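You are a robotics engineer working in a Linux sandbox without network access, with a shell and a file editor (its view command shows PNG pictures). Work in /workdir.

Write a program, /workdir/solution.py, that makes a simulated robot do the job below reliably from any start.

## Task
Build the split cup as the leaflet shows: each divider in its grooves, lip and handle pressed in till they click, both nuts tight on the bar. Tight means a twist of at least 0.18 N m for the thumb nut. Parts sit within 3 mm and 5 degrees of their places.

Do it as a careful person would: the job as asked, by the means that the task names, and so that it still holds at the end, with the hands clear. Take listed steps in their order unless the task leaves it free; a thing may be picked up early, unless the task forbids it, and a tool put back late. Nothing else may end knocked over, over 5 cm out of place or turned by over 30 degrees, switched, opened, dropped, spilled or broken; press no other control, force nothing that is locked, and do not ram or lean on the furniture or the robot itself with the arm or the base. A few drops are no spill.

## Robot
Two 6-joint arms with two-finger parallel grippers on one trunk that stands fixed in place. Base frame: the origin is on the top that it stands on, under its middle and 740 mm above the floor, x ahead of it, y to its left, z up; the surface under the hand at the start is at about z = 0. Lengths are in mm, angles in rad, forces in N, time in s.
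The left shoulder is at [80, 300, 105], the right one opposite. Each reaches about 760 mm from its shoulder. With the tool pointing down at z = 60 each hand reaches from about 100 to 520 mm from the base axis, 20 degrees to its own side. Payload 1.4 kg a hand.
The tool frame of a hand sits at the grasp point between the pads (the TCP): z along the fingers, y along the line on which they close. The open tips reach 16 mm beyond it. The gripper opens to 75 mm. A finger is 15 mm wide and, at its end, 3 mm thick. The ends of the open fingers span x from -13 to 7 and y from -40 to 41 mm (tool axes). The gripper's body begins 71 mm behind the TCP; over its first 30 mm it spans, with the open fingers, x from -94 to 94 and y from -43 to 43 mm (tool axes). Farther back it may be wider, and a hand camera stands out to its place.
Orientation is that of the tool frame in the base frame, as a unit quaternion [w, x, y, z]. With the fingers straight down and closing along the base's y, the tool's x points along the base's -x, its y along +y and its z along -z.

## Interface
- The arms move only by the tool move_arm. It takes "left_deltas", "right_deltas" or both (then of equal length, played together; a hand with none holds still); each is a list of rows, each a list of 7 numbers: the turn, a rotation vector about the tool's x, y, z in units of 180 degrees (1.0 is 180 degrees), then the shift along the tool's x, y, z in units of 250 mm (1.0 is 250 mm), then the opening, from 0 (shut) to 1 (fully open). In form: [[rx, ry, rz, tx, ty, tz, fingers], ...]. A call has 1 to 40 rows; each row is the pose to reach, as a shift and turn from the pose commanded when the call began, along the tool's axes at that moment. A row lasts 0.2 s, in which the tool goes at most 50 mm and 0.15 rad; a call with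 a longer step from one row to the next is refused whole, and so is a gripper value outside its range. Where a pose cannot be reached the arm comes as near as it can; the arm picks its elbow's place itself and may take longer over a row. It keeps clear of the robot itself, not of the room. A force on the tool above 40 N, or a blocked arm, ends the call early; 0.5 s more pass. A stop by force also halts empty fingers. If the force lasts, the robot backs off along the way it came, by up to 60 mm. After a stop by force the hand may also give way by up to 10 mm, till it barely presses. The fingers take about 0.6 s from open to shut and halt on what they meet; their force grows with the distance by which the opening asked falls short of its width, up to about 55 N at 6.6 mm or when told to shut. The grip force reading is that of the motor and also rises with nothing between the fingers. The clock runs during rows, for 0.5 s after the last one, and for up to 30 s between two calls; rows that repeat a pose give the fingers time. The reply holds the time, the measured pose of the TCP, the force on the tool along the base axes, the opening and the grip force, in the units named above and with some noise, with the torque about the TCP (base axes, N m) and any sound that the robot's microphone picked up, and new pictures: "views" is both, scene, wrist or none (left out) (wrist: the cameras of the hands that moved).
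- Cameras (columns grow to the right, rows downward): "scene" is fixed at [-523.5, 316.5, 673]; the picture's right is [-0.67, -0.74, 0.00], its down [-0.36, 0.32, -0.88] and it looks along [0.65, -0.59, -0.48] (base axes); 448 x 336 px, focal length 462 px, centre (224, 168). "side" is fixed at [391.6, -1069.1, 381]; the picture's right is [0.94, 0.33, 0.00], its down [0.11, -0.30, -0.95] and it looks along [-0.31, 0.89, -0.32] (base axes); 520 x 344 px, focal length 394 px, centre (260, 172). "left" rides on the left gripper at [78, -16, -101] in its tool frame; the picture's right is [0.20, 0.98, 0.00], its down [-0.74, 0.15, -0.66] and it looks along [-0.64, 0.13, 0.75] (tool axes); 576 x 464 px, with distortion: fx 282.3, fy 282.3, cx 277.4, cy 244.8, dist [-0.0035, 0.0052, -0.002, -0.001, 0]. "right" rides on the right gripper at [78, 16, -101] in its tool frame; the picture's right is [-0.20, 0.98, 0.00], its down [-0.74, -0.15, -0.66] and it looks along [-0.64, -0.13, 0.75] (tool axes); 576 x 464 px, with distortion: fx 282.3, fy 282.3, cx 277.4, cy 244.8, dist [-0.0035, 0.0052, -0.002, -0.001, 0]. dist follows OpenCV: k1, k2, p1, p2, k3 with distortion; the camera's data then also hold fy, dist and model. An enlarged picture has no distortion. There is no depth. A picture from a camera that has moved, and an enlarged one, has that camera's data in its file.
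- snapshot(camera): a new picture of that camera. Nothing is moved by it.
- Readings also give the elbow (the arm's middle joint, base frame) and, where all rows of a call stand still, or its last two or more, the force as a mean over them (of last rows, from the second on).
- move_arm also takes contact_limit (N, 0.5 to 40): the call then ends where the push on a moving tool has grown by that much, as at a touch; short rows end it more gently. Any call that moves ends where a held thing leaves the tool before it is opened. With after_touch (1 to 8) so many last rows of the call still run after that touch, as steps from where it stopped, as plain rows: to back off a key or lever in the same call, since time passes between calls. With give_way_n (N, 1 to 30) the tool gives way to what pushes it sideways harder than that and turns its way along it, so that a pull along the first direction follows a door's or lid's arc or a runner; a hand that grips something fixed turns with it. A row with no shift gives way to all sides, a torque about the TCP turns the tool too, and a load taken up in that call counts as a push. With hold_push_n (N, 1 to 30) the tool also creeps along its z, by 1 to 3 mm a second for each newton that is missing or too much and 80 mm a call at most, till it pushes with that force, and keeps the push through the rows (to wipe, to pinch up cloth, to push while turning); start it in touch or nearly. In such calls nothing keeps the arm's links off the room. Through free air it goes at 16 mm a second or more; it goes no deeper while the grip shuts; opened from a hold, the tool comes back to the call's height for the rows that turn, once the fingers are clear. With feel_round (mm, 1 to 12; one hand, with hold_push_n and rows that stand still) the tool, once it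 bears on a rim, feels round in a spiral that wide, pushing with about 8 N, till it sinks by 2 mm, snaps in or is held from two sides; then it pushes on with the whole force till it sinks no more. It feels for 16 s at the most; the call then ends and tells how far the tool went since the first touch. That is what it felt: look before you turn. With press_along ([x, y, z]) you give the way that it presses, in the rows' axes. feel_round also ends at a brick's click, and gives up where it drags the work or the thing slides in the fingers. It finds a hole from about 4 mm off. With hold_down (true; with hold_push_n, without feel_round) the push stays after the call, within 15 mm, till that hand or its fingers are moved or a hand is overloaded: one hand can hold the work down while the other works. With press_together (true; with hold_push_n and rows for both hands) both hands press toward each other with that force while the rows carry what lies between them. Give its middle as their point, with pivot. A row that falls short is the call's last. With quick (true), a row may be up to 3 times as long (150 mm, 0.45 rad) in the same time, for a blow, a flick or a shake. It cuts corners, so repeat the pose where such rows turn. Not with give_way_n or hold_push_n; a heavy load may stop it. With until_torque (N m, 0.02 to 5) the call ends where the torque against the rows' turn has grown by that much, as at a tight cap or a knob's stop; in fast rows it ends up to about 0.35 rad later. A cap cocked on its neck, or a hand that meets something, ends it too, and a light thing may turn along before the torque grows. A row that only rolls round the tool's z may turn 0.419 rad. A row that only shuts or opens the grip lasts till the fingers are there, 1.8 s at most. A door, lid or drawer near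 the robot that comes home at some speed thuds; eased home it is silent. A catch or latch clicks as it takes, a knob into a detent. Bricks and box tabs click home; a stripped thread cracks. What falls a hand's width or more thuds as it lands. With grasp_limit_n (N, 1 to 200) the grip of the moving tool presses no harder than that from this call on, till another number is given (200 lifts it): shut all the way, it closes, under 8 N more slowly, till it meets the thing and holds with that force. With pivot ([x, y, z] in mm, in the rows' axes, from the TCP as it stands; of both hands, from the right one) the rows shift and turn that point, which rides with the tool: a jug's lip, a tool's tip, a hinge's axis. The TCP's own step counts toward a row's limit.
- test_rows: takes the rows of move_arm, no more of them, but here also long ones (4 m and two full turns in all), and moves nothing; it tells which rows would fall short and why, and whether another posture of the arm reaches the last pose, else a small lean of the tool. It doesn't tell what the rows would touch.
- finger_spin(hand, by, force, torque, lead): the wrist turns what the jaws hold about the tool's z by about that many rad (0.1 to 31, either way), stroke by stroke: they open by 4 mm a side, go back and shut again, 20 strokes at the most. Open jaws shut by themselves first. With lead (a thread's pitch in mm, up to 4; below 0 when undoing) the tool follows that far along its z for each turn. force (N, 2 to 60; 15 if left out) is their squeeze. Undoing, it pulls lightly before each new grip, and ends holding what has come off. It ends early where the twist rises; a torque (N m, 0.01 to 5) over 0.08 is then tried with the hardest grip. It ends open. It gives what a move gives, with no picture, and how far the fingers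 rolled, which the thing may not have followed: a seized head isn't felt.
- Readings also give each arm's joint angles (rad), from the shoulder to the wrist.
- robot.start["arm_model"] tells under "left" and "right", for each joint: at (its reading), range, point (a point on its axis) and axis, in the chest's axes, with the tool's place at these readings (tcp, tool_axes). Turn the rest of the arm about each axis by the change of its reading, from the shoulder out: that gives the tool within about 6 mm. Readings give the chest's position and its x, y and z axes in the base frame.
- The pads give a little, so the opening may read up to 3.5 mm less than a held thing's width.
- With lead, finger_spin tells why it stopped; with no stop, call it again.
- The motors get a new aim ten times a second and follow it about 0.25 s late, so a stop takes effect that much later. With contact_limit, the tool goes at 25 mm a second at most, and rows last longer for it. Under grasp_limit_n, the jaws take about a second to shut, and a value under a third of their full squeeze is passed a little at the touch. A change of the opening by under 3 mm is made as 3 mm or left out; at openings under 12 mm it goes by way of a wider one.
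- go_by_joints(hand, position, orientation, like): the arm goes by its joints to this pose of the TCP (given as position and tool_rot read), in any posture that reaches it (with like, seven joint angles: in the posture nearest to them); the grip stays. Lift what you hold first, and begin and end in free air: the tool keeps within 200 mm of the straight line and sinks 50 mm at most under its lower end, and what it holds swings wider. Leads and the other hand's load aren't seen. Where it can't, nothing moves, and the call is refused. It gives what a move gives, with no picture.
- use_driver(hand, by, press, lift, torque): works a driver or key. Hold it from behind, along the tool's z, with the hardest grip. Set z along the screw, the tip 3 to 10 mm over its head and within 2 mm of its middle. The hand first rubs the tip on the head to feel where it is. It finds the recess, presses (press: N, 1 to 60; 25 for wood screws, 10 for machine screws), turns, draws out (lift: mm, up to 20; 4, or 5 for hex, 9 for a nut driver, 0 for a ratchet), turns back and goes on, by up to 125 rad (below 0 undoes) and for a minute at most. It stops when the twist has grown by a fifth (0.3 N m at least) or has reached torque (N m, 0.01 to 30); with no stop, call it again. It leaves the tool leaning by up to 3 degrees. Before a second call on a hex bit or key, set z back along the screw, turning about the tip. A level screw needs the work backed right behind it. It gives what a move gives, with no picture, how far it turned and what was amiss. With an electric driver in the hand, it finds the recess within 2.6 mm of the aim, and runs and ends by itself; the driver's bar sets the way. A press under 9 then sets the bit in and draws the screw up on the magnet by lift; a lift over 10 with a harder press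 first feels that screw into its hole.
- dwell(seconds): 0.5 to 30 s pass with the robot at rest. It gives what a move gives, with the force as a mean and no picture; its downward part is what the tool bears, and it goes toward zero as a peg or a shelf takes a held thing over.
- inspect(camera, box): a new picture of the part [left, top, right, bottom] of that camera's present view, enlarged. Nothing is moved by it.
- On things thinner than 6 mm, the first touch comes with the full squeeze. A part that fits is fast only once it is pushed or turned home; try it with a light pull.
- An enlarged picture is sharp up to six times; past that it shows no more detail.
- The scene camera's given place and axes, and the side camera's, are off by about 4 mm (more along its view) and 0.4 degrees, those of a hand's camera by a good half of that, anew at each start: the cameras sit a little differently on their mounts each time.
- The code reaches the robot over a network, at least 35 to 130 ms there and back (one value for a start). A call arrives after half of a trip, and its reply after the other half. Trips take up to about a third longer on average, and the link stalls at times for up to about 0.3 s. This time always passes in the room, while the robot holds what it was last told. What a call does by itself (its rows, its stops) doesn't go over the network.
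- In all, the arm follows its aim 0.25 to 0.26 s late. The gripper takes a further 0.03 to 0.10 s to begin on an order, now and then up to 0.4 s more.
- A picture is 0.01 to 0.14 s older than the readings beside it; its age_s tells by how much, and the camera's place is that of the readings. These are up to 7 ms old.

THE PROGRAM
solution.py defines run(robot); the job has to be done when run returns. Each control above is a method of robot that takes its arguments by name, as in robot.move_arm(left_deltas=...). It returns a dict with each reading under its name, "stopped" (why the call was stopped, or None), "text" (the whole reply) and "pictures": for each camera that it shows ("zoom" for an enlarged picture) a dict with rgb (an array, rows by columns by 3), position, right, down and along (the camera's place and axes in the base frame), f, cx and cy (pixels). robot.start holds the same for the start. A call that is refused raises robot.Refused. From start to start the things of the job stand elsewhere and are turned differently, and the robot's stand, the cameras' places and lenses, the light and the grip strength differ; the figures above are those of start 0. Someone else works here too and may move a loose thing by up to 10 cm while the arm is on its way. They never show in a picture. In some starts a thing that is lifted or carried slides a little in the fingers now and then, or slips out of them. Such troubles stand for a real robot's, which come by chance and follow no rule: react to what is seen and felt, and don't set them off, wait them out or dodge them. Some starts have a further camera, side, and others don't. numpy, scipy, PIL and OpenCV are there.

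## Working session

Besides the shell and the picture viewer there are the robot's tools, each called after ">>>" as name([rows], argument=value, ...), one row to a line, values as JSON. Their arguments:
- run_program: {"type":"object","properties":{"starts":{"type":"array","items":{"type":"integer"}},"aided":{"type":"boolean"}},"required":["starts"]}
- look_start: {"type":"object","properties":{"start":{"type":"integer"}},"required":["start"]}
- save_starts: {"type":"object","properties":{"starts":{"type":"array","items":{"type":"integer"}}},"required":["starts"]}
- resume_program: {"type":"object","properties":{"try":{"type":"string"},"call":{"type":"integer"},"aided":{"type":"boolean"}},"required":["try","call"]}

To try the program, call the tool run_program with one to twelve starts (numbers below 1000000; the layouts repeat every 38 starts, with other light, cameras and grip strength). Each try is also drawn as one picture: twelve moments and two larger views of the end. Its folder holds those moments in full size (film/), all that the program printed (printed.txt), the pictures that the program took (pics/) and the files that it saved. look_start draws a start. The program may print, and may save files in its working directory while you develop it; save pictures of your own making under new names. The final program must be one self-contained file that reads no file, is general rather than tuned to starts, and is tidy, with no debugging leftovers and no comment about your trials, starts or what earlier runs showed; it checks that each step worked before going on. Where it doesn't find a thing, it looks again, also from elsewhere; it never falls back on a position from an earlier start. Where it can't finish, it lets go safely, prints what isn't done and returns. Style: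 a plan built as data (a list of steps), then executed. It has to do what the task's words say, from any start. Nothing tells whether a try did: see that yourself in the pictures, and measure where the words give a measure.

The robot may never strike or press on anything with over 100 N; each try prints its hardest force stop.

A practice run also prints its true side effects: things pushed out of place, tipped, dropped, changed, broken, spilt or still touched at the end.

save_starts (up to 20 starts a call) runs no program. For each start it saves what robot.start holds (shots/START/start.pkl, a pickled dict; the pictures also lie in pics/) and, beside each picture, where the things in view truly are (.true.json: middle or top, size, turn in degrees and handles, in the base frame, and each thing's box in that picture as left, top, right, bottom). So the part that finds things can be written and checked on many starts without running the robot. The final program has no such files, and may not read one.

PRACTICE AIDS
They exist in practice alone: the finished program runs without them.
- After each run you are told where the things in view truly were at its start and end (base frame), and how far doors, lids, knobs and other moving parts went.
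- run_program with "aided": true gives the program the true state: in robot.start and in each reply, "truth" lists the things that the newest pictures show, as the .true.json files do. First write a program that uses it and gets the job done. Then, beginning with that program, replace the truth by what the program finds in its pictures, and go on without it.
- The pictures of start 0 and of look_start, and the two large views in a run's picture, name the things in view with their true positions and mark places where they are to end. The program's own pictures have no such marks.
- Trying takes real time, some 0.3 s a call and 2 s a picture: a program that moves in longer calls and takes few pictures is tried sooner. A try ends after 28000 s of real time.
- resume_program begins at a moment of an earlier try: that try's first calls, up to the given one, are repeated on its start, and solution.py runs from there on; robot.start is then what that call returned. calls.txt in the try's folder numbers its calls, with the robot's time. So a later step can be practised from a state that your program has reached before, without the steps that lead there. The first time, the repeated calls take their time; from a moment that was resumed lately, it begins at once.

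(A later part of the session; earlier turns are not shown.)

```bash
cd /workdir && cat src/survey.py src/parts.py src/bench.py
```

```text
from arm import *

# ---------------------------------------------------------------- getting one's bearings

SURVEY_HEIGHT = 175.0
SURVEY_RINGS = ((205, 0), (170, 90), (320, 0))  # reach, and the camera's heading off the arm's own
SURVEY_BEARINGS = (-70, -42, -14, 14, 42, 70)
TEAL = (160, 215, 0.3)


def teal_patch(view):
    """The width (pixels) of the broadest teal patch in a view, and the spot on the table under it."""
    mask = cv2.morphologyEx(hue_mask(view.pictures[0].rgb, *TEAL), cv2.MORPH_OPEN, np.ones((5, 5), np.uint8))
    mask = cv2.morphologyEx(mask, cv2.MORPH_CLOSE, np.ones((15, 15), np.uint8))
    depth = cv2.distanceTransform(np.pad(mask, 1), cv2.DIST_L2, 5)[1:-1, 1:-1]
    v, u = np.unravel_index(depth.argmax(), depth.shape)
    return 2 * depth.max(), view.ground_point((u, v), 62) * [1, 1, 0]


def first_sight_of_cup(view):
    """The cup in a view whose camera may still be centimetres and degrees off."""
    spot = teal_patch(view)[1]
    ray = unit(spot + [0, 0, 62] - view.camera[:3, 3])
    guesses = [view.slide_onto_edges(CUP, pose(spot + ray * depth) @ turned(z=heading), 20)
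               for heading in range(0, 180, 10) for depth in (-20, -7, 7, 20)]
    rough = best_of(view.fit(CUP, guess.place @ turned(z=flip), (20, 20, 20, 5, 5, 10), reaches=(6, 4, 3, 2, 1))
                    for guess in sorted(guesses, key=lambda match: -match.quality)[:8] for flip in (0, 180))
    return best_of(view.locate(CUP, rough.place @ turned(z=flip), (5, 5, 5, 2.5, 2.5, 2.5), tries=8) for flip in (0, 180))


def look_round(arm, reach, turn, height=SURVEY_HEIGHT):
    views = []
    for bearing in SURVEY_BEARINGS:
        target = pointing_down(arm.chain.around(bearing, reach, height), bearing + turn)
        arm.swing_to(arm.reachable_joints(target), min(3, arm.asked_opening))
        arm.come_to_rest()
        views.append(arm.look())
    return views


def survey(arm):
    """Learn how the camera sits on the hand, and look round the table from above."""
    arm.calibration = Calibration(arm.chain)
    arm.glide(shifted(z=max(5.0, 160 - arm.pose[2, 3])) @ arm.pose)
    arm.anchor()
    quality = 0.0
    for bearing in SURVEY_BEARINGS:
        arm.swing_to(arm.reachable_joints(pointing_down(arm.chain.around(bearing, SURVEY_RINGS[0][0], SURVEY_HEIGHT), bearing)), FULL_OPENING)
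        arm.come_to_rest()
        quality = arm.calibration.learn_mount(arm.look(apply(arm.pose, finger_outline(FULL_OPENING).points)), quality)
        dbg("mount", quality)  #DBG
        if quality > 0.9:
            break
    if quality < 0.6:
        raise Trouble("the hand's camera doesn't show the fingers")
    return look_round(arm, *SURVEY_RINGS[0])


def calibrate(arm, views):
    """Find the cup, and look at it from several sides to learn the arm's errors."""
    calibration = arm.calibration
    for view in sorted(views, key=lambda view: -teal_patch(view)[0])[:3]:
        match = first_sight_of_cup(view)
        dbg("cup first", match.quality, match.place[:3, 3])  #DBG
        if match.quality > 0.5:
            calibration.learn("cup", CUP, view, match.place)
            break
    else:
        raise Trouble("the cup isn't to be seen")
    for turn, back, height, pitch, roll in ((75, 10, 165, 0, 0), (50, 10, 165, 0, -18), (0, 10, 170, -18, 0),
                                            (0, 20, 150, 0, 18), (-55, 0, 160, 12, 0), (-100, 10, 165, 0, 0)):
        centre = calibration.place("cup")[:3, 3]
        heading = turned(z=arm.chain.bearing(centre) + turn)
        target = pose(centre + [0, 0, RIM]) @ heading @ turned(roll, pitch) @ shifted(-back, 0, height - RIM) @ DOWN
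        arm.swing_to(arm.reachable_joints(target))
        arm.come_to_rest()
        view = arm.look(apply(calibration.place("cup"), CUP.points))
        match = view.locate(CUP, calibration.place("cup"), (4, 4, 4, 2, 2, 2), reach=20, tries=6)
        dbg("cup", match.quality, g6(calibration.place("cup") @ shifted(z=70), match.place @ shifted(z=70)))  #DBG
        if match.quality > 0.5:
            calibration.learn("cup", CUP, view, match.place)
    if len(calibration.sightings) < 6:
        raise Trouble("the cup didn't stay in sight")
    for view in views:
        calibration.posed(view)
from survey import *

# ---------------------------------------------------------------- the parts, and how each is handled


@dataclass(eq=False)
class Kind:
    """A kind of part. Poses and points are in the part's own axes."""
    name: str
    shape: Shape
    home: str          # what holds it to begin with
    turns: tuple       # turns about its z (degrees) that leave it looking the same
    holds: list        # poses in which the hand may take it
    width: float       # of what lies between the fingers
    opening: float     # of the fingers while they come and go
    feet: list         # points that go in first
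    travel: float      # from the first touch down to its seat
    entry: float       # how far past the first touch it is sure to be started
    play: tuple        # how far it may lie from where it is thought to rest (mm, degrees)

    @property
    def started(self):
        return self.travel - self.entry


@dataclass(eq=False)
class Seat:
    """A place for a part: a pose in the axes of a fixture or of the table."""
    holder: str
    rest: np.ndarray


@dataclass(eq=False)
class Part:
    """A part, and its pose in the axes of what holds it: a fixture, the table or the hand."""
    kind: Kind
    holder: str
    rest: np.ndarray
    source: Seat = None         # where it was taken from
    gripped: np.ndarray = None  # its pose in the hand when it was taken, or last slid
    failed_holds: tuple = ()    # poses in which the hand didn't get hold of it
    started_in: str = None      # the fixture that it reaches into, while the hand holds it
    stuck: bool = False         # it was let go on its way in, and may have sunk since
    missing: bool = False       # it has left the place where it was last seen
    fitted: bool = False


def pinch(y, z, lean=0):
    """The hand closing along x with its tips at (0, y, z), leaning toward its camera (degrees)."""
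    return shifted(0, y, z) @ turned(x=lean) @ pointing_down((0, 0, TIP), 90)


def divider_kind(name, shape):
    end = shape.corners[:, 1].max()
    return Kind(f"{name} divider", shape, "rack", (0, 180), [pinch(-7, 50)], 2.3, 14, [(0, end, 0), (0, -end, 0)],
                RIM - FLOOR, 5, (1, 2, 1, 0.7, 1.5, 0.7))


WIDE_DIVIDER, MEDIUM_DIVIDER = divider_kind("wide", WIDE), divider_kind("medium", MEDIUM)
NARROW_DIVIDER = divider_kind("narrow", NARROW)
DIVIDERS = (WIDE_DIVIDER, MEDIUM_DIVIDER, MEDIUM_DIVIDER, NARROW_DIVIDER, NARROW_DIVIDER)
POURING_LIP = Kind("lip", LIP, "stand", (0,),
                   [pinch(-6, 22, 15), *(turned(z=180) @ pinch(-1, 23, lean) for lean in (-8, -15, -22))],
                   40.5, 52, [(10, 0, 0), (-10, 0, 0)], 21, 5, (1, 1, 1, 2, 1, 1))
CUP_HANDLE = Kind("handle", HANDLE, "stand", (0,), [pinch(21, 17, lean) for lean in (12, 22)],
                  15.3, 27, [(4, 0, 0), (-4, 0, 0)], 25, 5, (1, 1, 1, 2, 1, 1))
CLAMP_BAR = Kind("bar", BAR, "table", (0, 180),
                 [pinch(y, z, lean) for z, lean in ((1.5, 0), (1.5, 15), (3, -15), (2.5, 30), (5, -30))
                  for y in (-9, 6, -24, 20, -38, 33, 46, -52, 58)],
                 21.7, 33, [(0, STUD_X, 0), (0, -STUD_X, 0)], STUD_TOP - POST_TOP, 5, (3, 3, 1.5, 0.7, 0.7, 3))
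THUMB_NUT = Kind("nut", NUT, "table", tuple(range(0, 360, 30)), [pinch(-3, 1.5)], 28.1, 39, [(0, 0, 0)],
                 STUD_TOP - POST_TOP - BAR_HEIGHT, -1.2, (3, 3, 1.5, 0.7, 0.7, 8))
FIXTURES = {"cup": CUP, "rack": RACK, "stand": STAND}
FIXTURE_SEARCHES = {"cup": (CUP, range(0, 360, 3)), "rack": (FULL_RACK, range(0, 180, 3)),
                    "stand": (FULL_STAND, range(0, 360, 4))}
from parts import *

# ---------------------------------------------------------------- knowing what stands where

CARRY_HEIGHT = 140.0
SEEN = 0.6                      # share of a thing's edges that must show
CRAMPED, NO_ROOM = 18.0, 100.0  # costs of a hold


def slid_in_fingers(view, kind, expected, blockers):
    """The best match for a part that may have slid and swung between the pads."""
    slack, best = (0.2, 8, 12, 8, 1, 8 if kind is THUMB_NUT else 0.15), Match(expected)
    for swing in np.radians([0, -15, 15, -30, 30, -45, 45]):
        guess = swung(expected, apply(view.hand, (0, 0, TIP)), swing * expected[:3, 0])
        rough = max((view.fit(kind.shape, guess @ shifted(0, y, z), slack, blockers, (4, 2.5, 1.5, 1, 0.5), guess)
                     for y in (-8, 0, 8) for z in (7, 0, -7, -14, -21)), key=Match.evidence)
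        best = max(best, view.fit(kind.shape, rough.place, slack, blockers, (1, 0.5, 0.3), guess), key=Match.evidence)
        if best.quality > 0.75:
            break
    return best


class Bench:
    """The fixtures and parts found so far, each where it was last seen."""

    def __init__(self, arm):
        self.arm = arm
        self.views, self.last_round = [], []
        self.frames = {"table": np.eye(4)}
        self.parts = []
        self.moved = set()

    def frame(self, holder):
        return self.arm.pose if holder == "hand" else self.frames[holder]

    def place(self, part):
        return self.frame(part.holder) @ part.rest

    def hand_over(self, part, holder, place=None):
        part.rest, part.holder = inverse(self.frame(holder)) @ (self.place(part) if place is None else place), holder

    @property
    def held(self):
        return next((part for part in self.parts if part.holder == "hand"), None)

    def things(self, without=None):
        fixtures = [(shape, self.frames[name]) for name, shape in FIXTURES.items() if name in self.frames and name != without]
        return fixtures + [(part.kind.shape, self.place(part)) for part in self.parts if part is not without and not part.missing]

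    # ---- getting about

    def lowest_point(self):
        """The lowest point of the hand or of what it holds, in the tool's axes."""
        return self.held.rest[:3, 3] if self.held else np.array([0, 0, TIP])

    def aloft(self, target):
        """A pose straight over the target, from which the hand and its load pass over everything."""
        points = np.array([(0, 0, TIP), *(apply(self.held.rest, self.held.kind.shape.corners) if self.held else ())])
        return shifted(z=max(0.0, CARRY_HEIGHT - apply(target, points)[:, 2].min())) @ target

    def rise(self):
        self.arm.glide(self.aloft(self.arm.goal_pose), self.lowest_point(), 12)
        if self.arm.adrift:
            self.arm.anchor()

    def travel(self, target, opening=None):
        """Go up, across and down to a pose."""
        self.rise()
        self.arm.swing_to(self.arm.reachable_joints(self.aloft(target), self.lowest_point()), opening)
        self.arm.lower(target, self.lowest_point())

    # ---- looking

    def sight_fixture(self, view, name, learn=False):
        calibration, shape = self.arm.calibration, FIXTURES[name]
        match = view.locate(shape, calibration.place(name), (2, 2, 2, 0.6, 0.6, 0.6), self.things(name))
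        dbg("  fixture", name, match.quality, g6(self.frames[name] @ pose(shape.middle), match.place @ pose(shape.middle)))  #DBG
        if match.quality < 0.45:
            self.moved.add(name)
            raise Trouble(f"the {name} isn't where it was")
        seen = inverse(view.camera) @ match.place
        if learn:
            calibration.learn(name, shape, view, match.place)
        self.frames[name] = calibration.posed(view).camera @ seen

    def sight_resting(self, view, part):
        """Whether the view shows the part about where it was thought to rest."""
        kind, expected, shifts = part.kind, self.place(part), [np.eye(4)]
        play = (0.7, 1, 2, 1.5, 0.7, kind.play[5]) if part.holder == "cup" else kind.play
        if part.holder == "table" and kind is CLAMP_BAR:  # Pushed along its length, it looks much the same.
            shifts = [shifted(y=push) for push in range(-48, 49, 8)]
        if part.stuck:
            play, shifts = (1, 2, 3, 5, 2, 2), [shifted(z=-drop) for drop in np.arange(0, kind.travel, 4)]
        match = max((view.locate(kind.shape, expected @ shift, play, self.things(part), 5) for shift in shifts),
                    key=Match.evidence)
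        dbg("  resting", part.kind.name, match.quality, g6(self.place(part), match.place))  #DBG
        seen = match.quality > SEEN and np.linalg.norm((match.place - expected)[:2, 3]) < 12
        if seen:
            self.hand_over(part, part.holder, match.place)
        return seen

    def sight_held(self, view, part):
        """Whether the view shows the part between the fingers, where it may have slid."""
        shape, expected, blockers = part.kind.shape, self.arm.pose @ part.gripped, self.things(part)
        match = view.locate(shape, expected, (0.5, 0.7, 0.7, 0.7, 1.5, 0.3), blockers, reach=0, tries=1)
        slid = slid_in_fingers(view, part.kind, expected, blockers)
        dbg("  held", part.kind.name, match.quality, t6(expected, match.place), "slid", slid.quality, t6(expected, slid.place))  #DBG
        strayed = np.linalg.norm(apply(match.place, shape.middle) - apply(expected, shape.middle)) > 1.5
        if slid.quality > max(match.quality + (-0.02 if strayed else 0.06), SEEN):
            match, part.gripped = slid, inverse(self.arm.pose) @ slid.place
            dbg("  SLID")  #DBG
        if match.quality > SEEN:
            self.hand_over(part, "hand", match.place)
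        return match.quality > SEEN

    def keep(self, views):
        self.views, self.last_round = self.views + views, views
        return views

    def look_over(self, place, turn):
        """A whole picture from high over a place, along its x axis turned by that much (degrees) or the other way."""
        chain = self.arm.chain
        bearing = chain.bearing(place[:3, 3])
        heading = bearing + (heading_of(place) + turn - bearing + 90) % 180 - 90
        spot = place[:3, 3] - apply(turned(z=heading), (30, 0, 0))
        spot = chain.around(chain.bearing(spot), np.clip(chain.reach(spot), 145, 430), SURVEY_HEIGHT)
        self.travel(self.aloft(pointing_down(spot, heading)), 0 if self.held else 3)
        self.arm.come_to_rest()
        self.views.append(self.arm.look())
        return self.views[-1]

    def likely_places(self, name, shape, headings, views, centre=None):
        """The two free places on the table, within reach, where the views most likely show a shape."""
        def possible(guess):
            return 85 < self.arm.chain.reach(guess.place[:3, 3]) < 540 and self.room_round(apply(guess.place, [(0, 0, 3)]), name)[0] > 1

        matches, places = [], []
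        for view in views:
            middle, radius = (view.ground_point(view.pictures[0].centre, 0), 330) if centre is None else (centre, 130)
            for guess in islice(filter(possible, view.search(shape, np.eye(4), middle, radius, headings)), 4):
                match = view.locate(shape, guess.place, (3, 3, 1.5, 0.7, 0.7, headings.step), reach=0, tries=1)
                matches.append(Match(match.place, match.quality * guess.quality))
        for match in sorted(matches, key=lambda match: -match.quality):
            if all(np.linalg.norm((match.place - place)[:2, 3]) > 12 for place in places):
                places.append(match.place)
        return places[:2]

    def find(self, name, shape, headings, last_seen=None):
        """A close view of a shape that rests on the table, and its place. Looks round anew if need be."""
        across = 90 * (np.ptp(shape.corners[:, 0]) > np.ptp(shape.corners[:, 1]))
        views = self.last_round if last_seen is None else [self.look_over(last_seen, across)]
        for ring in (None, *SURVEY_RINGS):
            if ring:
                self.rise()
                views = self.keep(look_round(self.arm, *ring, max(SURVEY_HEIGHT, CARRY_HEIGHT + self.lowest_point()[2])))
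            for rough in self.likely_places(name, shape, headings, views):
                sightings = []
                for place in self.likely_places(name, shape, headings, [self.look_over(rough, across)], rough[:3, 3]):
                    view = self.arm.look(apply(place, shape.corners))
                    match = view.locate(shape, place, (3, 3, 2, 0.7, 0.7, headings.step), self.things(name))
                    in_view = match.length / len(shape.seen_from(apply(inverse(place), view.camera[:3, 3])))
                    dbg("  find", name, match.quality, in_view, match.place[:3, 3], heading_of(match.place))  #DBG
                    sightings.append((match.quality * min(1, in_view + 0.15), view, match.place))
                quality, view, place = max(sightings, key=lambda sighting: sighting[0], default=(0, None, None))
                if quality > SEEN:
                    return view, place
        raise Trouble(f"the {name} isn't to be seen")

    def find_fixture(self, name):
        shape, headings = FIXTURE_SEARCHES[name]
        if name in self.frames:
            view, place = self.find(name, FIXTURES[name], headings, self.frames[name])
            self.arm.calibration.forget(name)
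            if name == "rack" and place[:3, 0] @ self.frames[name][:3, 0] < 0:
                place = place @ turned(z=180)
        else:
            view, place = self.find(name, shape, headings)
        seen = inverse(view.camera) @ place
        self.arm.calibration.learn(name, FIXTURES[name], view, place)
        self.frames[name] = self.arm.calibration.posed(view).camera @ seen
        self.moved.discard(name)
        return view

    def find_loose(self, kind, last_seen=None):
        span, step = 360 // len(kind.turns), 2 if len(kind.turns) <= 2 else 10
        return self.find(kind.name, kind.shape, range(0, span, step), last_seen)[1]

    # ---- room for the hand

    def seen_bare(self, spots):
        """Which spots on the table some view shows to be bare."""
        bare = np.zeros(len(spots), bool)
        for view in self.views[-24:]:
            picture, seen = view.pictures[0], apply(inverse(view.camera), spots)
            table = np.median(picture.soft[:picture.size[1] // 2:12, ::12], axis=(0, 1))
            red, green, blue = (sample(picture.soft, picture.project(seen)[None])[0] / table).T
            # Light and shade make the table darker, warmer or cooler, but not greener or pinker.
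            plain = (green > 0.45) & (np.abs(red - blue) < 0.2 * green) & (np.abs(red + blue - 2 * green) < 0.05 * green)
            bare |= plain & picture.holds(seen) & view.unblocked(spots)
        return bare

    def room_round(self, points, without=None):
        return np.min([shape.distance(apply(inverse(place), points)) for shape, place in self.things(without)], axis=0)

    def room_for_hand(self, hand, opening, part):
        solid = hand_shape(opening, with_camera=True)
        robot = [(TRUNK, np.eye(4)), (SHOULDER, pose(self.arm.chain.foot))]
        edges = np.vstack([apply(place, shape.points) for shape, place in self.things(part) + robot])
        return min(solid.distance(apply(inverse(hand), edges)).min(), self.room_round(apply(hand, solid.corners), part).min())

    def crowding(self, hand, part):
        """How much the hand, coming down to a part, is hemmed in by known things and by unknown ones."""
        body = apply(hand, [(x, y, -68) for x in np.linspace(-100, 100, 13) for y in (-50, -30, 0, 30, 50)])
        spots = body * [1, 1, 0]
        unknown = (body[:, 2] < CARRY_HEIGHT) & (self.room_round(spots + [0, 0, 3]) > 12) & ~self.seen_bare(spots)
        room = min(self.room_for_hand(shifted(z=height) @ hand, part.kind.opening, part) for height in (0, 25, 50, 75))
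        return unknown.sum() + 3 * max(0, 8 - room) + NO_ROOM * (room < 0)

    def free_places(self, part):
        """The roomiest places for a part on the table. They lie amid things that stand on it, so not past its edge."""
        chain, shape = self.arm.chain, part.kind.shape
        corners = np.vstack([(0, 0, 0), chain.foot, *(apply(place, other.corners) for other, place in self.things(part))])
        spots = chain.foot + np.array(list(product(range(-200, 520, 10), range(-520, 520, 10), [0])))
        free = (Delaunay(corners[corners[:, 2] < 4, :2]).find_simplex(spots[:, :2]) >= 0) & (chain.reach(spots) > 80)
        free[free] = self.seen_bare(spots[free]) & (self.room_round(spots[free] + [0, 0, 3], part) > 0)
        blocked, outline = KDTree(spots[~free]), shape.points[::12] * [1, 1, 0]
        places = [pose(spot) @ turned(z=heading) for spot in spots[free][::2] for heading in range(0, 360, 15)]
        room = np.array([blocked.query(apply(place, outline))[0].min() for place in places])
        return [places[index] @ shifted(z=-shape.corners[:, 2].min()) for index in np.argsort(-room)[:40] if room[index] > 10]

    def way_out(self, part):
        """A shift that lifts a held part just off the table and takes it from under what overhangs it."""
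        points, best = apply(self.place(part), part.kind.shape.points[::3]), (-np.inf, None)
        for distance, direction in [(0, 0), *product((15, 30, 45, 60), range(0, 360, 30))]:
            shift = apply(turned(z=direction), (distance, 0, 7))
            rising = np.vstack([points + shift + [0, 0, z] for z in range(0, 110, 12)])
            room = min(self.room_round(rising, part).min(),
                       *(self.room_for_hand(pose(shift * share) @ self.arm.pose, round(self.arm.opening), part) for share in (0.5, 1)))
            if room > best[0] + 1:
                best = room, shift
            if room > 6:
                break
        dbg("  way out", *best)  #DBG
        return best[1]
```

```bash
cd /workdir && cat src/job.py
```

```text
from bench import *

# ---------------------------------------------------------------- taking stock


def find_cup(bench):
    views = survey(bench.arm)
    calibrate(bench.arm, views)
    bench.keep(views)
    bench.frames["cup"] = bench.arm.calibration.place("cup")


def find_dividers(bench):
    slots = [shifted(x, 0, BOARD_TOP) for x in RACK_SLOTS]
    view = bench.find_fixture("rack")
    rack, evidence = bench.frames["rack"], np.zeros((5, 5))
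    for i, slot in enumerate(slots):
        blockers = [(RACK, rack)] + [(NARROW, rack @ other) for other in slots if other is not slot]
        for j, kind in enumerate(DIVIDERS):
            evidence[i, j] = view.locate(kind.shape, rack @ slot, kind.play, blockers, reach=3).evidence()
    dbg(evidence[:, ::2].T)  #DBG
    bench.parts += [Part(DIVIDERS[j], "rack", slots[i]) for i, j in zip(*linear_sum_assignment(evidence, maximize=True))]


def find_lip_and_handle(bench):
    bench.find_fixture("stand")
    bench.parts += [Part(POURING_LIP, "stand", LIP_IN_STAND), Part(CUP_HANDLE, "stand", HANDLE_IN_STAND)]


def find_on_table(bench, kind):
    bench.parts.append(Part(kind, "table", bench.find_loose(kind)))


def find_again(bench, part, seat):
    """Look for a part that was moved or has slipped from the fingers."""
    kind, last_seen = part.kind, bench.place(part)
    for guess in (seat, part.source):
        if guess and guess.holder != "table" and np.linalg.norm((bench.place(guess) - last_seen)[:2, 3]) < 25:
            trial = Part(kind, guess.holder, guess.rest)
            hover(bench, trial, choose_hold(bench, trial, seat), 50)
            if look_at(bench, trial, trial.holder):
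                part.holder, part.rest = trial.holder, trial.rest
                return
    part.rest, part.holder = bench.find_loose(kind, last_seen), "table"


# ---------------------------------------------------------------- taking a part


def awkwardness(arm, target):
    """How ill a pose suits the arm: a wrist that is rolled far, or can't bend far enough."""
    joints = arm.joints_for(target)
    if joints is None or abs(joints[5]) > arm.chain.high[5] - 0.06:
        return np.inf
    lean = np.linalg.norm(gap_between(arm.calibration.hand(joints), target)[3:])
    return (joints[5] / 1.6) ** 4 + np.degrees(lean)


def facing(bench, part, seat):
    """Of the turns of a seat that are all the same to the held part, the one that suits the arm best."""
    return min((Seat(seat.holder, seat.rest @ turned(z=turn)) for turn in part.kind.turns),
               key=lambda choice: awkwardness(bench.arm, hand_for(bench, part, choice, 0)))


def cost_of(bench, hand, part):
    """How ill a pose of the hand at a part suits the arm and the room round it."""
    cost = awkwardness(bench.arm, hand)
    return cost if np.isinf(cost) else cost + bench.crowding(hand, part)


def best_hold(bench, part, seat):
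    """The hold that suits best both where the part lies and where it is to go: its cost, the part's turn, and itself."""
    choices, turns = [], [turned(z=turn) for turn in part.kind.turns]
    for rank, hold in enumerate(part.kind.holds):
        at_seat = min(cost_of(bench, bench.place(seat) @ turn @ hold, part) for turn in turns)
        for turn in turns:
            hand = bench.place(part) @ turn @ hold
            gaps = [gap_between(hand, failed) for failed in part.failed_holds]
            failures = sum(np.abs(gap / [15, 15, 15, 0.2, 0.2, 0.7]).max() < 1 for gap in gaps)
            choices.append((0.5 * rank + 10 * failures + 0.3 * at_seat + cost_of(bench, hand, part), turn, hold))
    cost, turn, hold = min(choices, key=lambda choice: choice[0])  #DBG
    dbg("  holds", np.sort([choice[0] for choice in choices])[:5], "tips", apply(hold, (0, 0, TIP)), "lean", hold[1, 2], "heading", heading_of(bench.place(part) @ turn) + 90)  #DBG
    return min(choices, key=lambda choice: choice[0])


def choose_hold(bench, part, seat):
    cost, turn, hold = best_hold(bench, part, seat)
    if cost > NO_ROOM:
        raise Trouble(f"the {part.kind.name} leaves the hand no room")
    part.rest = part.rest @ turn
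    return hold


def look_at(bench, part, fixture, learn=False):
    """Bring the places of a part and of the fixture at it up to date. Tells whether the part was seen."""
    subjects = [apply(bench.place(part), part.kind.shape.points)]
    if fixture in FIXTURES:
        subjects.append(apply(bench.frames[fixture], FIXTURES[fixture].points))
    view = bench.arm.look(*subjects)
    wide = replace(view, pictures=view.pictures[::-1])
    if part.holder == "hand" and not bench.sight_held(view, part):
        return False
    if fixture in FIXTURES:
        bench.sight_fixture(wide, fixture, learn)
    return part.holder == "hand" or bench.sight_resting(bench.arm.calibration.posed(view), part)


def hover(bench, part, hold, clearance):
    """Bring the open fingers over a part, that far above its top. Tells how far they are above their hold."""
    height = part.kind.shape.corners[:, 2].max() - apply(hold, (0, 0, TIP))[2] + clearance
    bench.travel(shifted(z=height) @ bench.place(part) @ hold, part.kind.opening)
    bench.arm.come_to_rest()
    return height


def check_resting(bench, part, learn=False):
    part.missing = not look_at(bench, part, part.holder, learn)
    if part.missing:
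        raise Trouble(f"the {part.kind.name} isn't where it was")


def check_held(bench, part, fixture=None, learn=False):
    if not look_at(bench, part, fixture, learn):
        raise Trouble(f"the {part.kind.name} isn't seen between the fingers")


def grips(arm, kind):
    return abs(arm.opening - kind.width) < min(1.8, kind.width / 2)


def close_on(bench, part, hold, opening=0):
    arm, target = bench.arm, bench.place(part) @ hold
    if arm.settle(target, (0, 0, TIP), 0.6) > 3:
        raise Trouble(f"the fingers don't get round the {part.kind.name}")
    arm.set_opening(opening)
    dbg("  grip", arm.opening, g6(target, arm.pose))  #DBG
    if not grips(arm, part.kind):
        raise Trouble(f"the fingers missed the {part.kind.name}")


def take(bench, part, seat):
    """Shut the fingers on a part, without lifting it."""
    arm, hold = bench.arm, choose_hold(bench, part, seat)
    part.failed_holds += (bench.place(part) @ hold,)
    height = hover(bench, part, hold, 14)
    check_resting(bench, part, learn=True)
    target = bench.place(part) @ hold
    arm.settle(shifted(z=height - 8) @ target, (0, 0, TIP), 1)
    arm.lower(target)
    close_on(bench, part, hold)
    part.failed_holds = part.failed_holds[:-1]
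    if part.holder != "cup":
        part.source = Seat(part.holder, part.rest)
    # The pads centre the part between them and square it up.
    offset = twist_of(inverse(arm.pose) @ target) * [1, 0, 1, 0, 1, 0]
    part.holder, part.started_in, part.stuck = "hand", "cup" if part.holder == "cup" else None, False
    part.rest = part.gripped = nudge(offset) @ inverse(hold)
    check_held(bench, part)
    part.gripped = part.rest


def lift(bench, part):
    arm, start, part.started_in = bench.arm, bench.arm.goal_pose, None
    if bench.place(part)[2, 3] < BOARD_TOP / 2:
        shift = bench.way_out(part)
        arm.glide(shifted(z=shift[2]) @ start, step=4)
        start = pose(shift) @ start
        part.source = Seat("table", shifted(*shift[:2]) @ part.source.rest)
        arm.glide(start, step=6)
    arm.glide(shifted(z=32) @ start, bench.lowest_point(), 6)


# ---------------------------------------------------------------- putting a part in


def hand_for(bench, part, seat, height, aside=(0, 0)):
    """The pose of the hand that holds the part that high over its seat."""
    return bench.place(seat) @ shifted(*aside, height) @ inverse(part.rest)


def off_seat(bench, part, seat):
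    """The part's shift (mm) and turn (degrees) from its seat."""
    within = inverse(bench.place(seat)) @ bench.place(part)
    turn = min((turn_vector(within @ turned(z=turn)) for turn in part.kind.turns), key=np.linalg.norm)
    return within[:3, 3], np.degrees(turn)


def height_over(bench, part, seat):
    return off_seat(bench, part, seat)[0][2]


def sits_in(bench, part, seat, height):
    """Whether the part is in line with its seat, and no higher over it than that."""
    shift, turn = off_seat(bench, part, seat)
    return np.abs(shift[:2]).max() < 2.5 and -4 < shift[2] < height and np.abs(turn[:2]).max() < 4


def check_room(bench, part, seat):
    room = bench.room_for_hand(hand_for(bench, part, seat, 0), round(bench.arm.opening), part)
    if room < 0: dbg("  ROOM", part.kind.name, room)  #DBG
    if room < -2:
        raise Trouble(f"the {part.kind.name} sits too far askew in the fingers")


def line_up(bench, part, seat, aside):
    """Bring the part's feet just over what takes them, and look till they are seen there."""
    for height in (part.kind.travel + 7, *[part.kind.travel + 3.5] * 3):
        check_room(bench, part, seat)
        bench.arm.settle(hand_for(bench, part, seat, height, aside), apply(part.rest, part.kind.feet), 0.45)
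        check_held(bench, part, seat.holder)
        wanted = apply(bench.place(seat) @ shifted(*aside, height), part.kind.feet)
        miss = np.linalg.norm((apply(bench.place(part), part.kind.feet) - wanted)[:, :2], axis=1).max()
        dbg("  lined up", miss, *off_seat(bench, part, seat))  #DBG
        if miss < 0.8 and height < part.kind.travel + 4:
            return


def lead_in(bench, part, seat):
    """Carry the part to its seat and start it there, trying again a little aside where it catches."""
    arm, kind = bench.arm, part.kind
    check_room(bench, part, seat)
    bench.travel(hand_for(bench, part, seat, kind.travel + 20))
    arm.come_to_rest()
    check_held(bench, part, seat.holder, learn=True)
    for aside in ((0, 0), (0, -1), (0, 0), (0, 1), (1, 0), (-1, 0), (0, -2), (0, 2)):
        line_up(bench, part, seat, aside)
        arm.glide(hand_for(bench, part, seat, kind.started - 4, aside), bench.lowest_point(), 2)
        dbg("  entered", *off_seat(bench, part, seat), arm.force)  #DBG
        if height_over(bench, part, seat) < kind.started:
            part.started_in = seat.holder
            return
    raise Trouble(f"the {kind.name} doesn't go in")


def bring(bench, part, seat):
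    """Have the part in hand and started in its seat. Tells the seat as turned to suit the hand."""
    if part is not bench.held:
        take(bench, part, seat)
        (x, y, height), _ = off_seat(bench, part, seat)
        if np.hypot(x, y) < 5 and -5 < height < part.kind.travel - 2:
            seat = max((Seat(seat.holder, seat.rest @ turned(z=turn)) for turn in part.kind.turns),
                       key=lambda choice: bench.place(choice)[:3, 0] @ bench.place(part)[:3, 0])
            bench.arm.glide(hand_for(bench, part, seat, height), bench.lowest_point())
            return seat
        lift(bench, part)
    seat = facing(bench, part, seat)
    lead_in(bench, part, seat)
    return seat


def let_go(bench, part, seat):
    """Open the fingers, go up, and see that the part sits in its seat."""
    arm = bench.arm
    arm.set_opening(part.kind.width + 7)
    bench.hand_over(part, seat.holder, bench.place(seat) @ shifted(z=height_over(bench, part, seat)))
    arm.glide(shifted(z=50) @ arm.goal_pose, step=8)
    arm.set_opening(part.kind.opening)
    check_resting(bench, part)
    dbg("  SEATED", part.kind.name, *off_seat(bench, part, seat))  #DBG
    if not sits_in(bench, part, seat, 2.5):
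        raise Trouble(f"the {part.kind.name} isn't in its place")
    part.rest = seat.rest


def slide_in(bench, part, seat):
    arm, seat = bench.arm, bring(bench, part, seat)
    arm.lower(hand_for(bench, part, seat, 0), bench.lowest_point())
    dbg("  down", *off_seat(bench, part, seat), arm.force)  #DBG
    for force in (5, 10, 15):
        arm.bear_down(force, bench.lowest_point())
        dbg("  pressed", force, *off_seat(bench, part, seat), arm.force)  #DBG
        if height_over(bench, part, seat) < 1.5:
            break
    arm.bear_down(1, bench.lowest_point())
    let_go(bench, part, seat)


def set_down(bench, part, place):
    """Lower the held part till the table is felt to bear it, and let it go."""
    arm = bench.arm
    bench.travel(shifted(z=20) @ place @ inverse(part.rest))
    for height in range(18, -12, -2):
        arm.glide(shifted(z=height) @ place @ inverse(part.rest), bench.lowest_point())
        if (arm.pose - arm.goal_pose)[2, 3] > 3:
            break
    else:
        raise Trouble(f"there is no table under the {part.kind.name}")
    dbg("  set down", height, place[:3, 3], heading_of(place))  #DBG
    arm.glide(shifted(z=3.5) @ arm.goal_pose, bench.lowest_point())
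    arm.set_opening(part.kind.opening)
    bench.hand_over(part, "table", place)
    bench.rise()


def set_aside(bench, part, later):
    """Set the held part down where the hand has room at it, both now and on the bench as it will be later."""
    places = bench.free_places(part)
    costs = [max(cost_of(then, place @ inverse(part.rest), part) for then in (bench, later)) for place in places]
    dbg("  aside", np.array(costs))  #DBG
    if min(costs, default=np.inf) > NO_ROOM:
        raise Trouble(f"the table has no room for the {part.kind.name}")
    set_down(bench, part, places[np.argmin(costs + 0.1 * np.arange(len(costs)))])


def put_back(bench):
    part = bench.held
    if part and part.source.holder == "table":
        set_down(bench, part, part.source.rest)
    elif part:
        slide_in(bench, part, part.source)


def empty_hand(bench):
    if bench.held:
        set_aside(bench, bench.held, bench)


def move_clear(bench, part, seat, coming):
    """Move a loose part to a bare spot if parts that go on the cup before it would leave the hand no room at it."""
    if part is not bench.held:
        later = copy(bench)
        later.parts = [Part(other.kind, "cup", coming[other.kind].rest) if other.kind in coming else other
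                       for other in bench.parts]
        cost = best_hold(later, part, seat)[0]
        if cost < CRAMPED or cost < 1.5 * best_hold(bench, part, seat)[0]:
            return
        take(bench, part, seat)
        lift(bench, part)
    set_aside(bench, part, later)
    check_resting(bench, part)


def click_in(bench, part, seat):
    arm, seat = bench.arm, bring(bench, part, seat)
    arm.lower(hand_for(bench, part, seat, 0.5), bench.lowest_point())
    dbg("  down", *off_seat(bench, part, seat), arm.force)  #DBG
    for force in (9, 14, 19, 24, 28, 32):
        arm.bear_down(force, bench.lowest_point())
        dbg("  pressed", force, *off_seat(bench, part, seat), arm.force)  #DBG
        arm.bear_down(2, bench.lowest_point())
        if arm.heard("snap", "click"):
            break
    let_go(bench, part, seat)
    if not arm.heard("snap", "click"):
        raise Trouble(f"the {part.kind.name} hasn't clicked")


# ---------------------------------------------------------------- screwing a nut on

STROKE = 210.0       # degrees
THREAD_PITCH = 1.25
TURNING_HOLD = pinch(-3, 5.5)
LIGHT_SQUEEZE = 3.0  # mm short of the nut's width: the fingers slip before the thread can suffer
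# Twists as read from the wrist's wind-up (N m); up to 0.15 of that may be friction.
SNUG, ENOUGH, TIGHT = 0.17, 0.36, 0.55


def turn_about(arm, axis, hold, start, end, sink=0.0):
    """Take the hand clockwise down the thread, from one angle to another (degrees). Tells the twist it then bears."""
    goals = [arm.goal]
    for angle in np.linspace(start, end, int(abs(end - start) / 7.1) + 2)[1:]:
        place = axis @ shifted(z=-sink - THREAD_PITCH * angle / 360) @ turned(z=-angle)
        goals.append(arm.reachable_joints(place @ hold, inverse(hold)[:3, 3], goals[-1]))
    arm.play(goals[1:])
    twist = (arm.goal - arm.joints)[-1] * JOINT_STIFFNESS[-1]
    dbg("   turn", end, twist, t6(place @ hold, arm.pose), arm.torque[2], arm.opening, arm.reply["right_grip_force"])  #DBG
    return twist


def stroke(bench, part, seat):
    """Turn the gripped nut till the wrist or the thread ends, let go and turn back. Tells whether it is tight."""
    arm, kind, height = bench.arm, part.kind, height_over(bench, part, seat)
    axis = bench.place(seat) @ shifted(z=height)
    hold, angle, twist, strained, tight = inverse(axis) @ arm.pose, 0.0, 0.0, 0.0, False
    while angle < STROKE and not tight:
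        opening, step = (0, 1.2) if twist > SNUG else (kind.width - LIGHT_SQUEEZE, 21 if height < 2 else 70)
        if opening != arm.asked_opening:
            arm.set_opening(opening)
        start, angle = angle, min(angle + step, STROKE)
        twist = turn_about(arm, axis, hold, start, angle, sink=2 * (height > kind.travel - 1))
        strained += step * (twist > ENOUGH)
        tight = twist > TIGHT or strained > 20
    eased = angle - np.degrees(twist / JOINT_STIFFNESS[-1])
    turn_about(arm, axis, hold, angle, eased)
    arm.set_opening(kind.opening)
    bench.hand_over(part, "cup", axis @ shifted(z=-THREAD_PITCH * angle / 360))
    turn_about(arm, axis, hold, eased, 0, sink=-2)
    arm.come_to_rest()
    return tight


def screw_on(bench, part, seat):
    arm, kind, hold = bench.arm, part.kind, TURNING_HOLD
    heading = arm.chain.bearing(bench.place(seat)[:3, 3]) + STROKE / 2 - 90
    seat = Seat(seat.holder, seat.rest @ turned(z=heading - heading_of(bench.place(seat))))
    if part.holder == "cup":
        part.rest = seat.rest @ shifted(z=height_over(bench, part, seat))
        hover(bench, part, hold, 10)
        check_resting(bench, part)
    else:
        if part is not bench.held:
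            take(bench, part, seat)
            lift(bench, part)
        lead_in(bench, part, seat)
        bench.hand_over(part, "cup")
    for count in range(18):
        if arm.asked_opening:
            part.rest = seat.rest @ shifted(z=height_over(bench, part, seat))
            close_on(bench, part, hold, kind.width - LIGHT_SQUEEZE)
        tight = stroke(bench, part, seat)
        check_resting(bench, part)
        dbg("  NUT", count, *off_seat(bench, part, seat), truth("nut", "cup"))  #DBG
        if tight and sits_in(bench, part, seat, 2):
            return
    raise Trouble(f"the {kind.name} doesn't come tight")
```

```bash
cd /workdir && cat src/plan.py; cat st.py
```

```text
from job import *

# ---------------------------------------------------------------- the plan

ATTEMPTS = 6


@dataclass
class Step:
    aim: str
    action: callable
    arguments: tuple = ()


def next_part(bench, kind, seat):
    """The next part of a kind that is still to be fitted, after looking for whatever has been moved."""
    part = next(part for part in bench.parts if part.kind is kind and not part.fitted)
    for name in sorted(bench.moved):
        bench.find_fixture(name)
    if part.missing:
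        find_again(bench, part, seat)
        part.missing = part.stuck = False
    return part


def keep_in_reach(bench, kind, seat, coming):
    move_clear(bench, next_part(bench, kind, seat), seat, coming)


def fit(bench, kind, method, seat):
    part = next_part(bench, kind, seat)
    method(bench, part, seat)
    part.fitted = True


def groove(number):
    return Seat("cup", shifted(number * GROOVE_PITCH, 0, FLOOR))


def stud(side):
    return Seat("cup", shifted(side * STUD_X, 0, POST_TOP + BAR_HEIGHT))


LIP_SEAT, HANDLE_SEAT = Seat("cup", shifted(0, -63.9, 50.2)), Seat("cup", shifted(0, 67.1, 47))
BAR_SEAT = Seat("cup", shifted(z=POST_TOP) @ turned(z=90))

PLAN = [
    Step("find the cup", find_cup),
    Step("find the dividers", find_dividers),
    Step("slide in the wide divider", fit, (WIDE_DIVIDER, slide_in, groove(0))),
    Step("slide in the first medium divider", fit, (MEDIUM_DIVIDER, slide_in, groove(1))),
    Step("slide in the second medium divider", fit, (MEDIUM_DIVIDER, slide_in, groove(-1))),
    Step("slide in the first narrow divider", fit, (NARROW_DIVIDER, slide_in, groove(2))),
    Step("slide in the second narrow divider", fit, (NARROW_DIVIDER, slide_in, groove(-2))),
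    Step("find the lip and the handle", find_lip_and_handle),
    Step("find the bar", find_on_table, (CLAMP_BAR,)),
    Step("find the first nut", find_on_table, (THUMB_NUT,)),
    Step("find the second nut", find_on_table, (THUMB_NUT,)),
    Step("keep the bar in reach", keep_in_reach, (CLAMP_BAR, BAR_SEAT, {POURING_LIP: LIP_SEAT, CUP_HANDLE: HANDLE_SEAT})),
    Step("click in the lip", fit, (POURING_LIP, click_in, LIP_SEAT)),
    Step("click in the handle", fit, (CUP_HANDLE, click_in, HANDLE_SEAT)),
    Step("lay the bar over the studs", fit, (CLAMP_BAR, slide_in, BAR_SEAT)),
    Step("screw the first nut tight", fit, (THUMB_NUT, screw_on, stud(1))),
    Step("screw the second nut tight", fit, (THUMB_NUT, screw_on, stud(-1))),
]


def recover(bench):
    """After a trouble, go up. A part that is in the cup is let go first, since it might take the cup along."""
    arm, part = bench.arm, bench.held
    arm.come_to_rest()
    if part and not grips(arm, part.kind):
        bench.hand_over(part, "table")
        part.missing = True
    elif part and part.started_in:
        bench.hand_over(part, part.started_in)
        part.stuck = True
    if not bench.held and arm.asked_opening < arm.opening - 1:
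        arm.glide(arm.pose)
        arm.set_opening(arm.opening + 9)
    bench.rise()


def carry_out(bench, step):
    """Try a step till it has worked. Tells whether it has."""
    bench.arm.sounds.clear()
    for attempt in range(ATTEMPTS):
        dbg("STEP", step.aim, attempt)  #DBG
        try:
            if attempt:
                recover(bench)
            if attempt in (2, 4):
                put_back(bench)
            step.action(bench, *step.arguments)
            return True
        except Trouble as trouble:
            print(f"Trying to {step.aim}: {trouble}.")
            dbg("TROUBLE", trouble); trouble_pictures(bench)  #DBG
    return False


def stand_clear(bench):
    bench.travel(pointing_down(bench.arm.chain.around(-40, 205, SURVEY_HEIGHT), -40))


CLOSING = [Step("put back what is in hand", put_back), Step("empty the hand", empty_hand),
           Step("take the hand clear", stand_clear)]


def run(robot):
    bench = Bench(Arm(robot))
    remaining = list(PLAN)
    while remaining and carry_out(bench, remaining[0]):
        remaining.pop(0)
    for step in [Step("free the hand", recover)] * bool(remaining) + CLOSING:
        carry_out(bench, step)
    print("Not done: " + "; ".join(step.aim for step in remaining) + "." if remaining else "The split cup is built.")
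# python st.py NNN : short account of each try of a run
import sys,glob,re
for d in sorted(glob.glob(f'/workdir/runs/{sys.argv[1]}_start*')):
    T=open(d+'/debug.txt').read().splitlines(); print('==',d.split('/')[-1])
    for i,l in enumerate(T):
        if 'STEP' in l: step=l.split('STEP')[1]
        if 'SLID' in l: print(T[i-1][:150])
        if 'TROUBLE' in l: print('   <',T[i-1][:130]); print(l[:90],'|',step)
        if '>>' in l and 'heard' in l and 'snap' not in l: print(l[:100])
    q={}
    for l in T:
        m=re.match(r'\[\d+\] +(held|resting|fixture) (?:\w+ )?([a-z]+) ([\d.]+)',l)
        if m: q.setdefault(m[1][0]+'.'+m[2][:4],[]).append(float(m[3]))
    print('   minq',' '.join(f'{k}={min(v)}' for k,v in q.items() if min(v)<.75),'| entered',sum('entered' in l for l in T),'| snap at',[T[i+1].split()[2] for i,l in enumerate(T) if 'snap' in l],'| nuts',[(T[i-1].split()[2],re.findall(r'([-\d.]+) *\]',T[i-1])[1]) for i,l in enumerate(T) if 'STEP' in l and 'NUT' in T[i-1]],'twist',max([float(l.split()[3]) for l in T if ' turn ' in l] or [0]))
```

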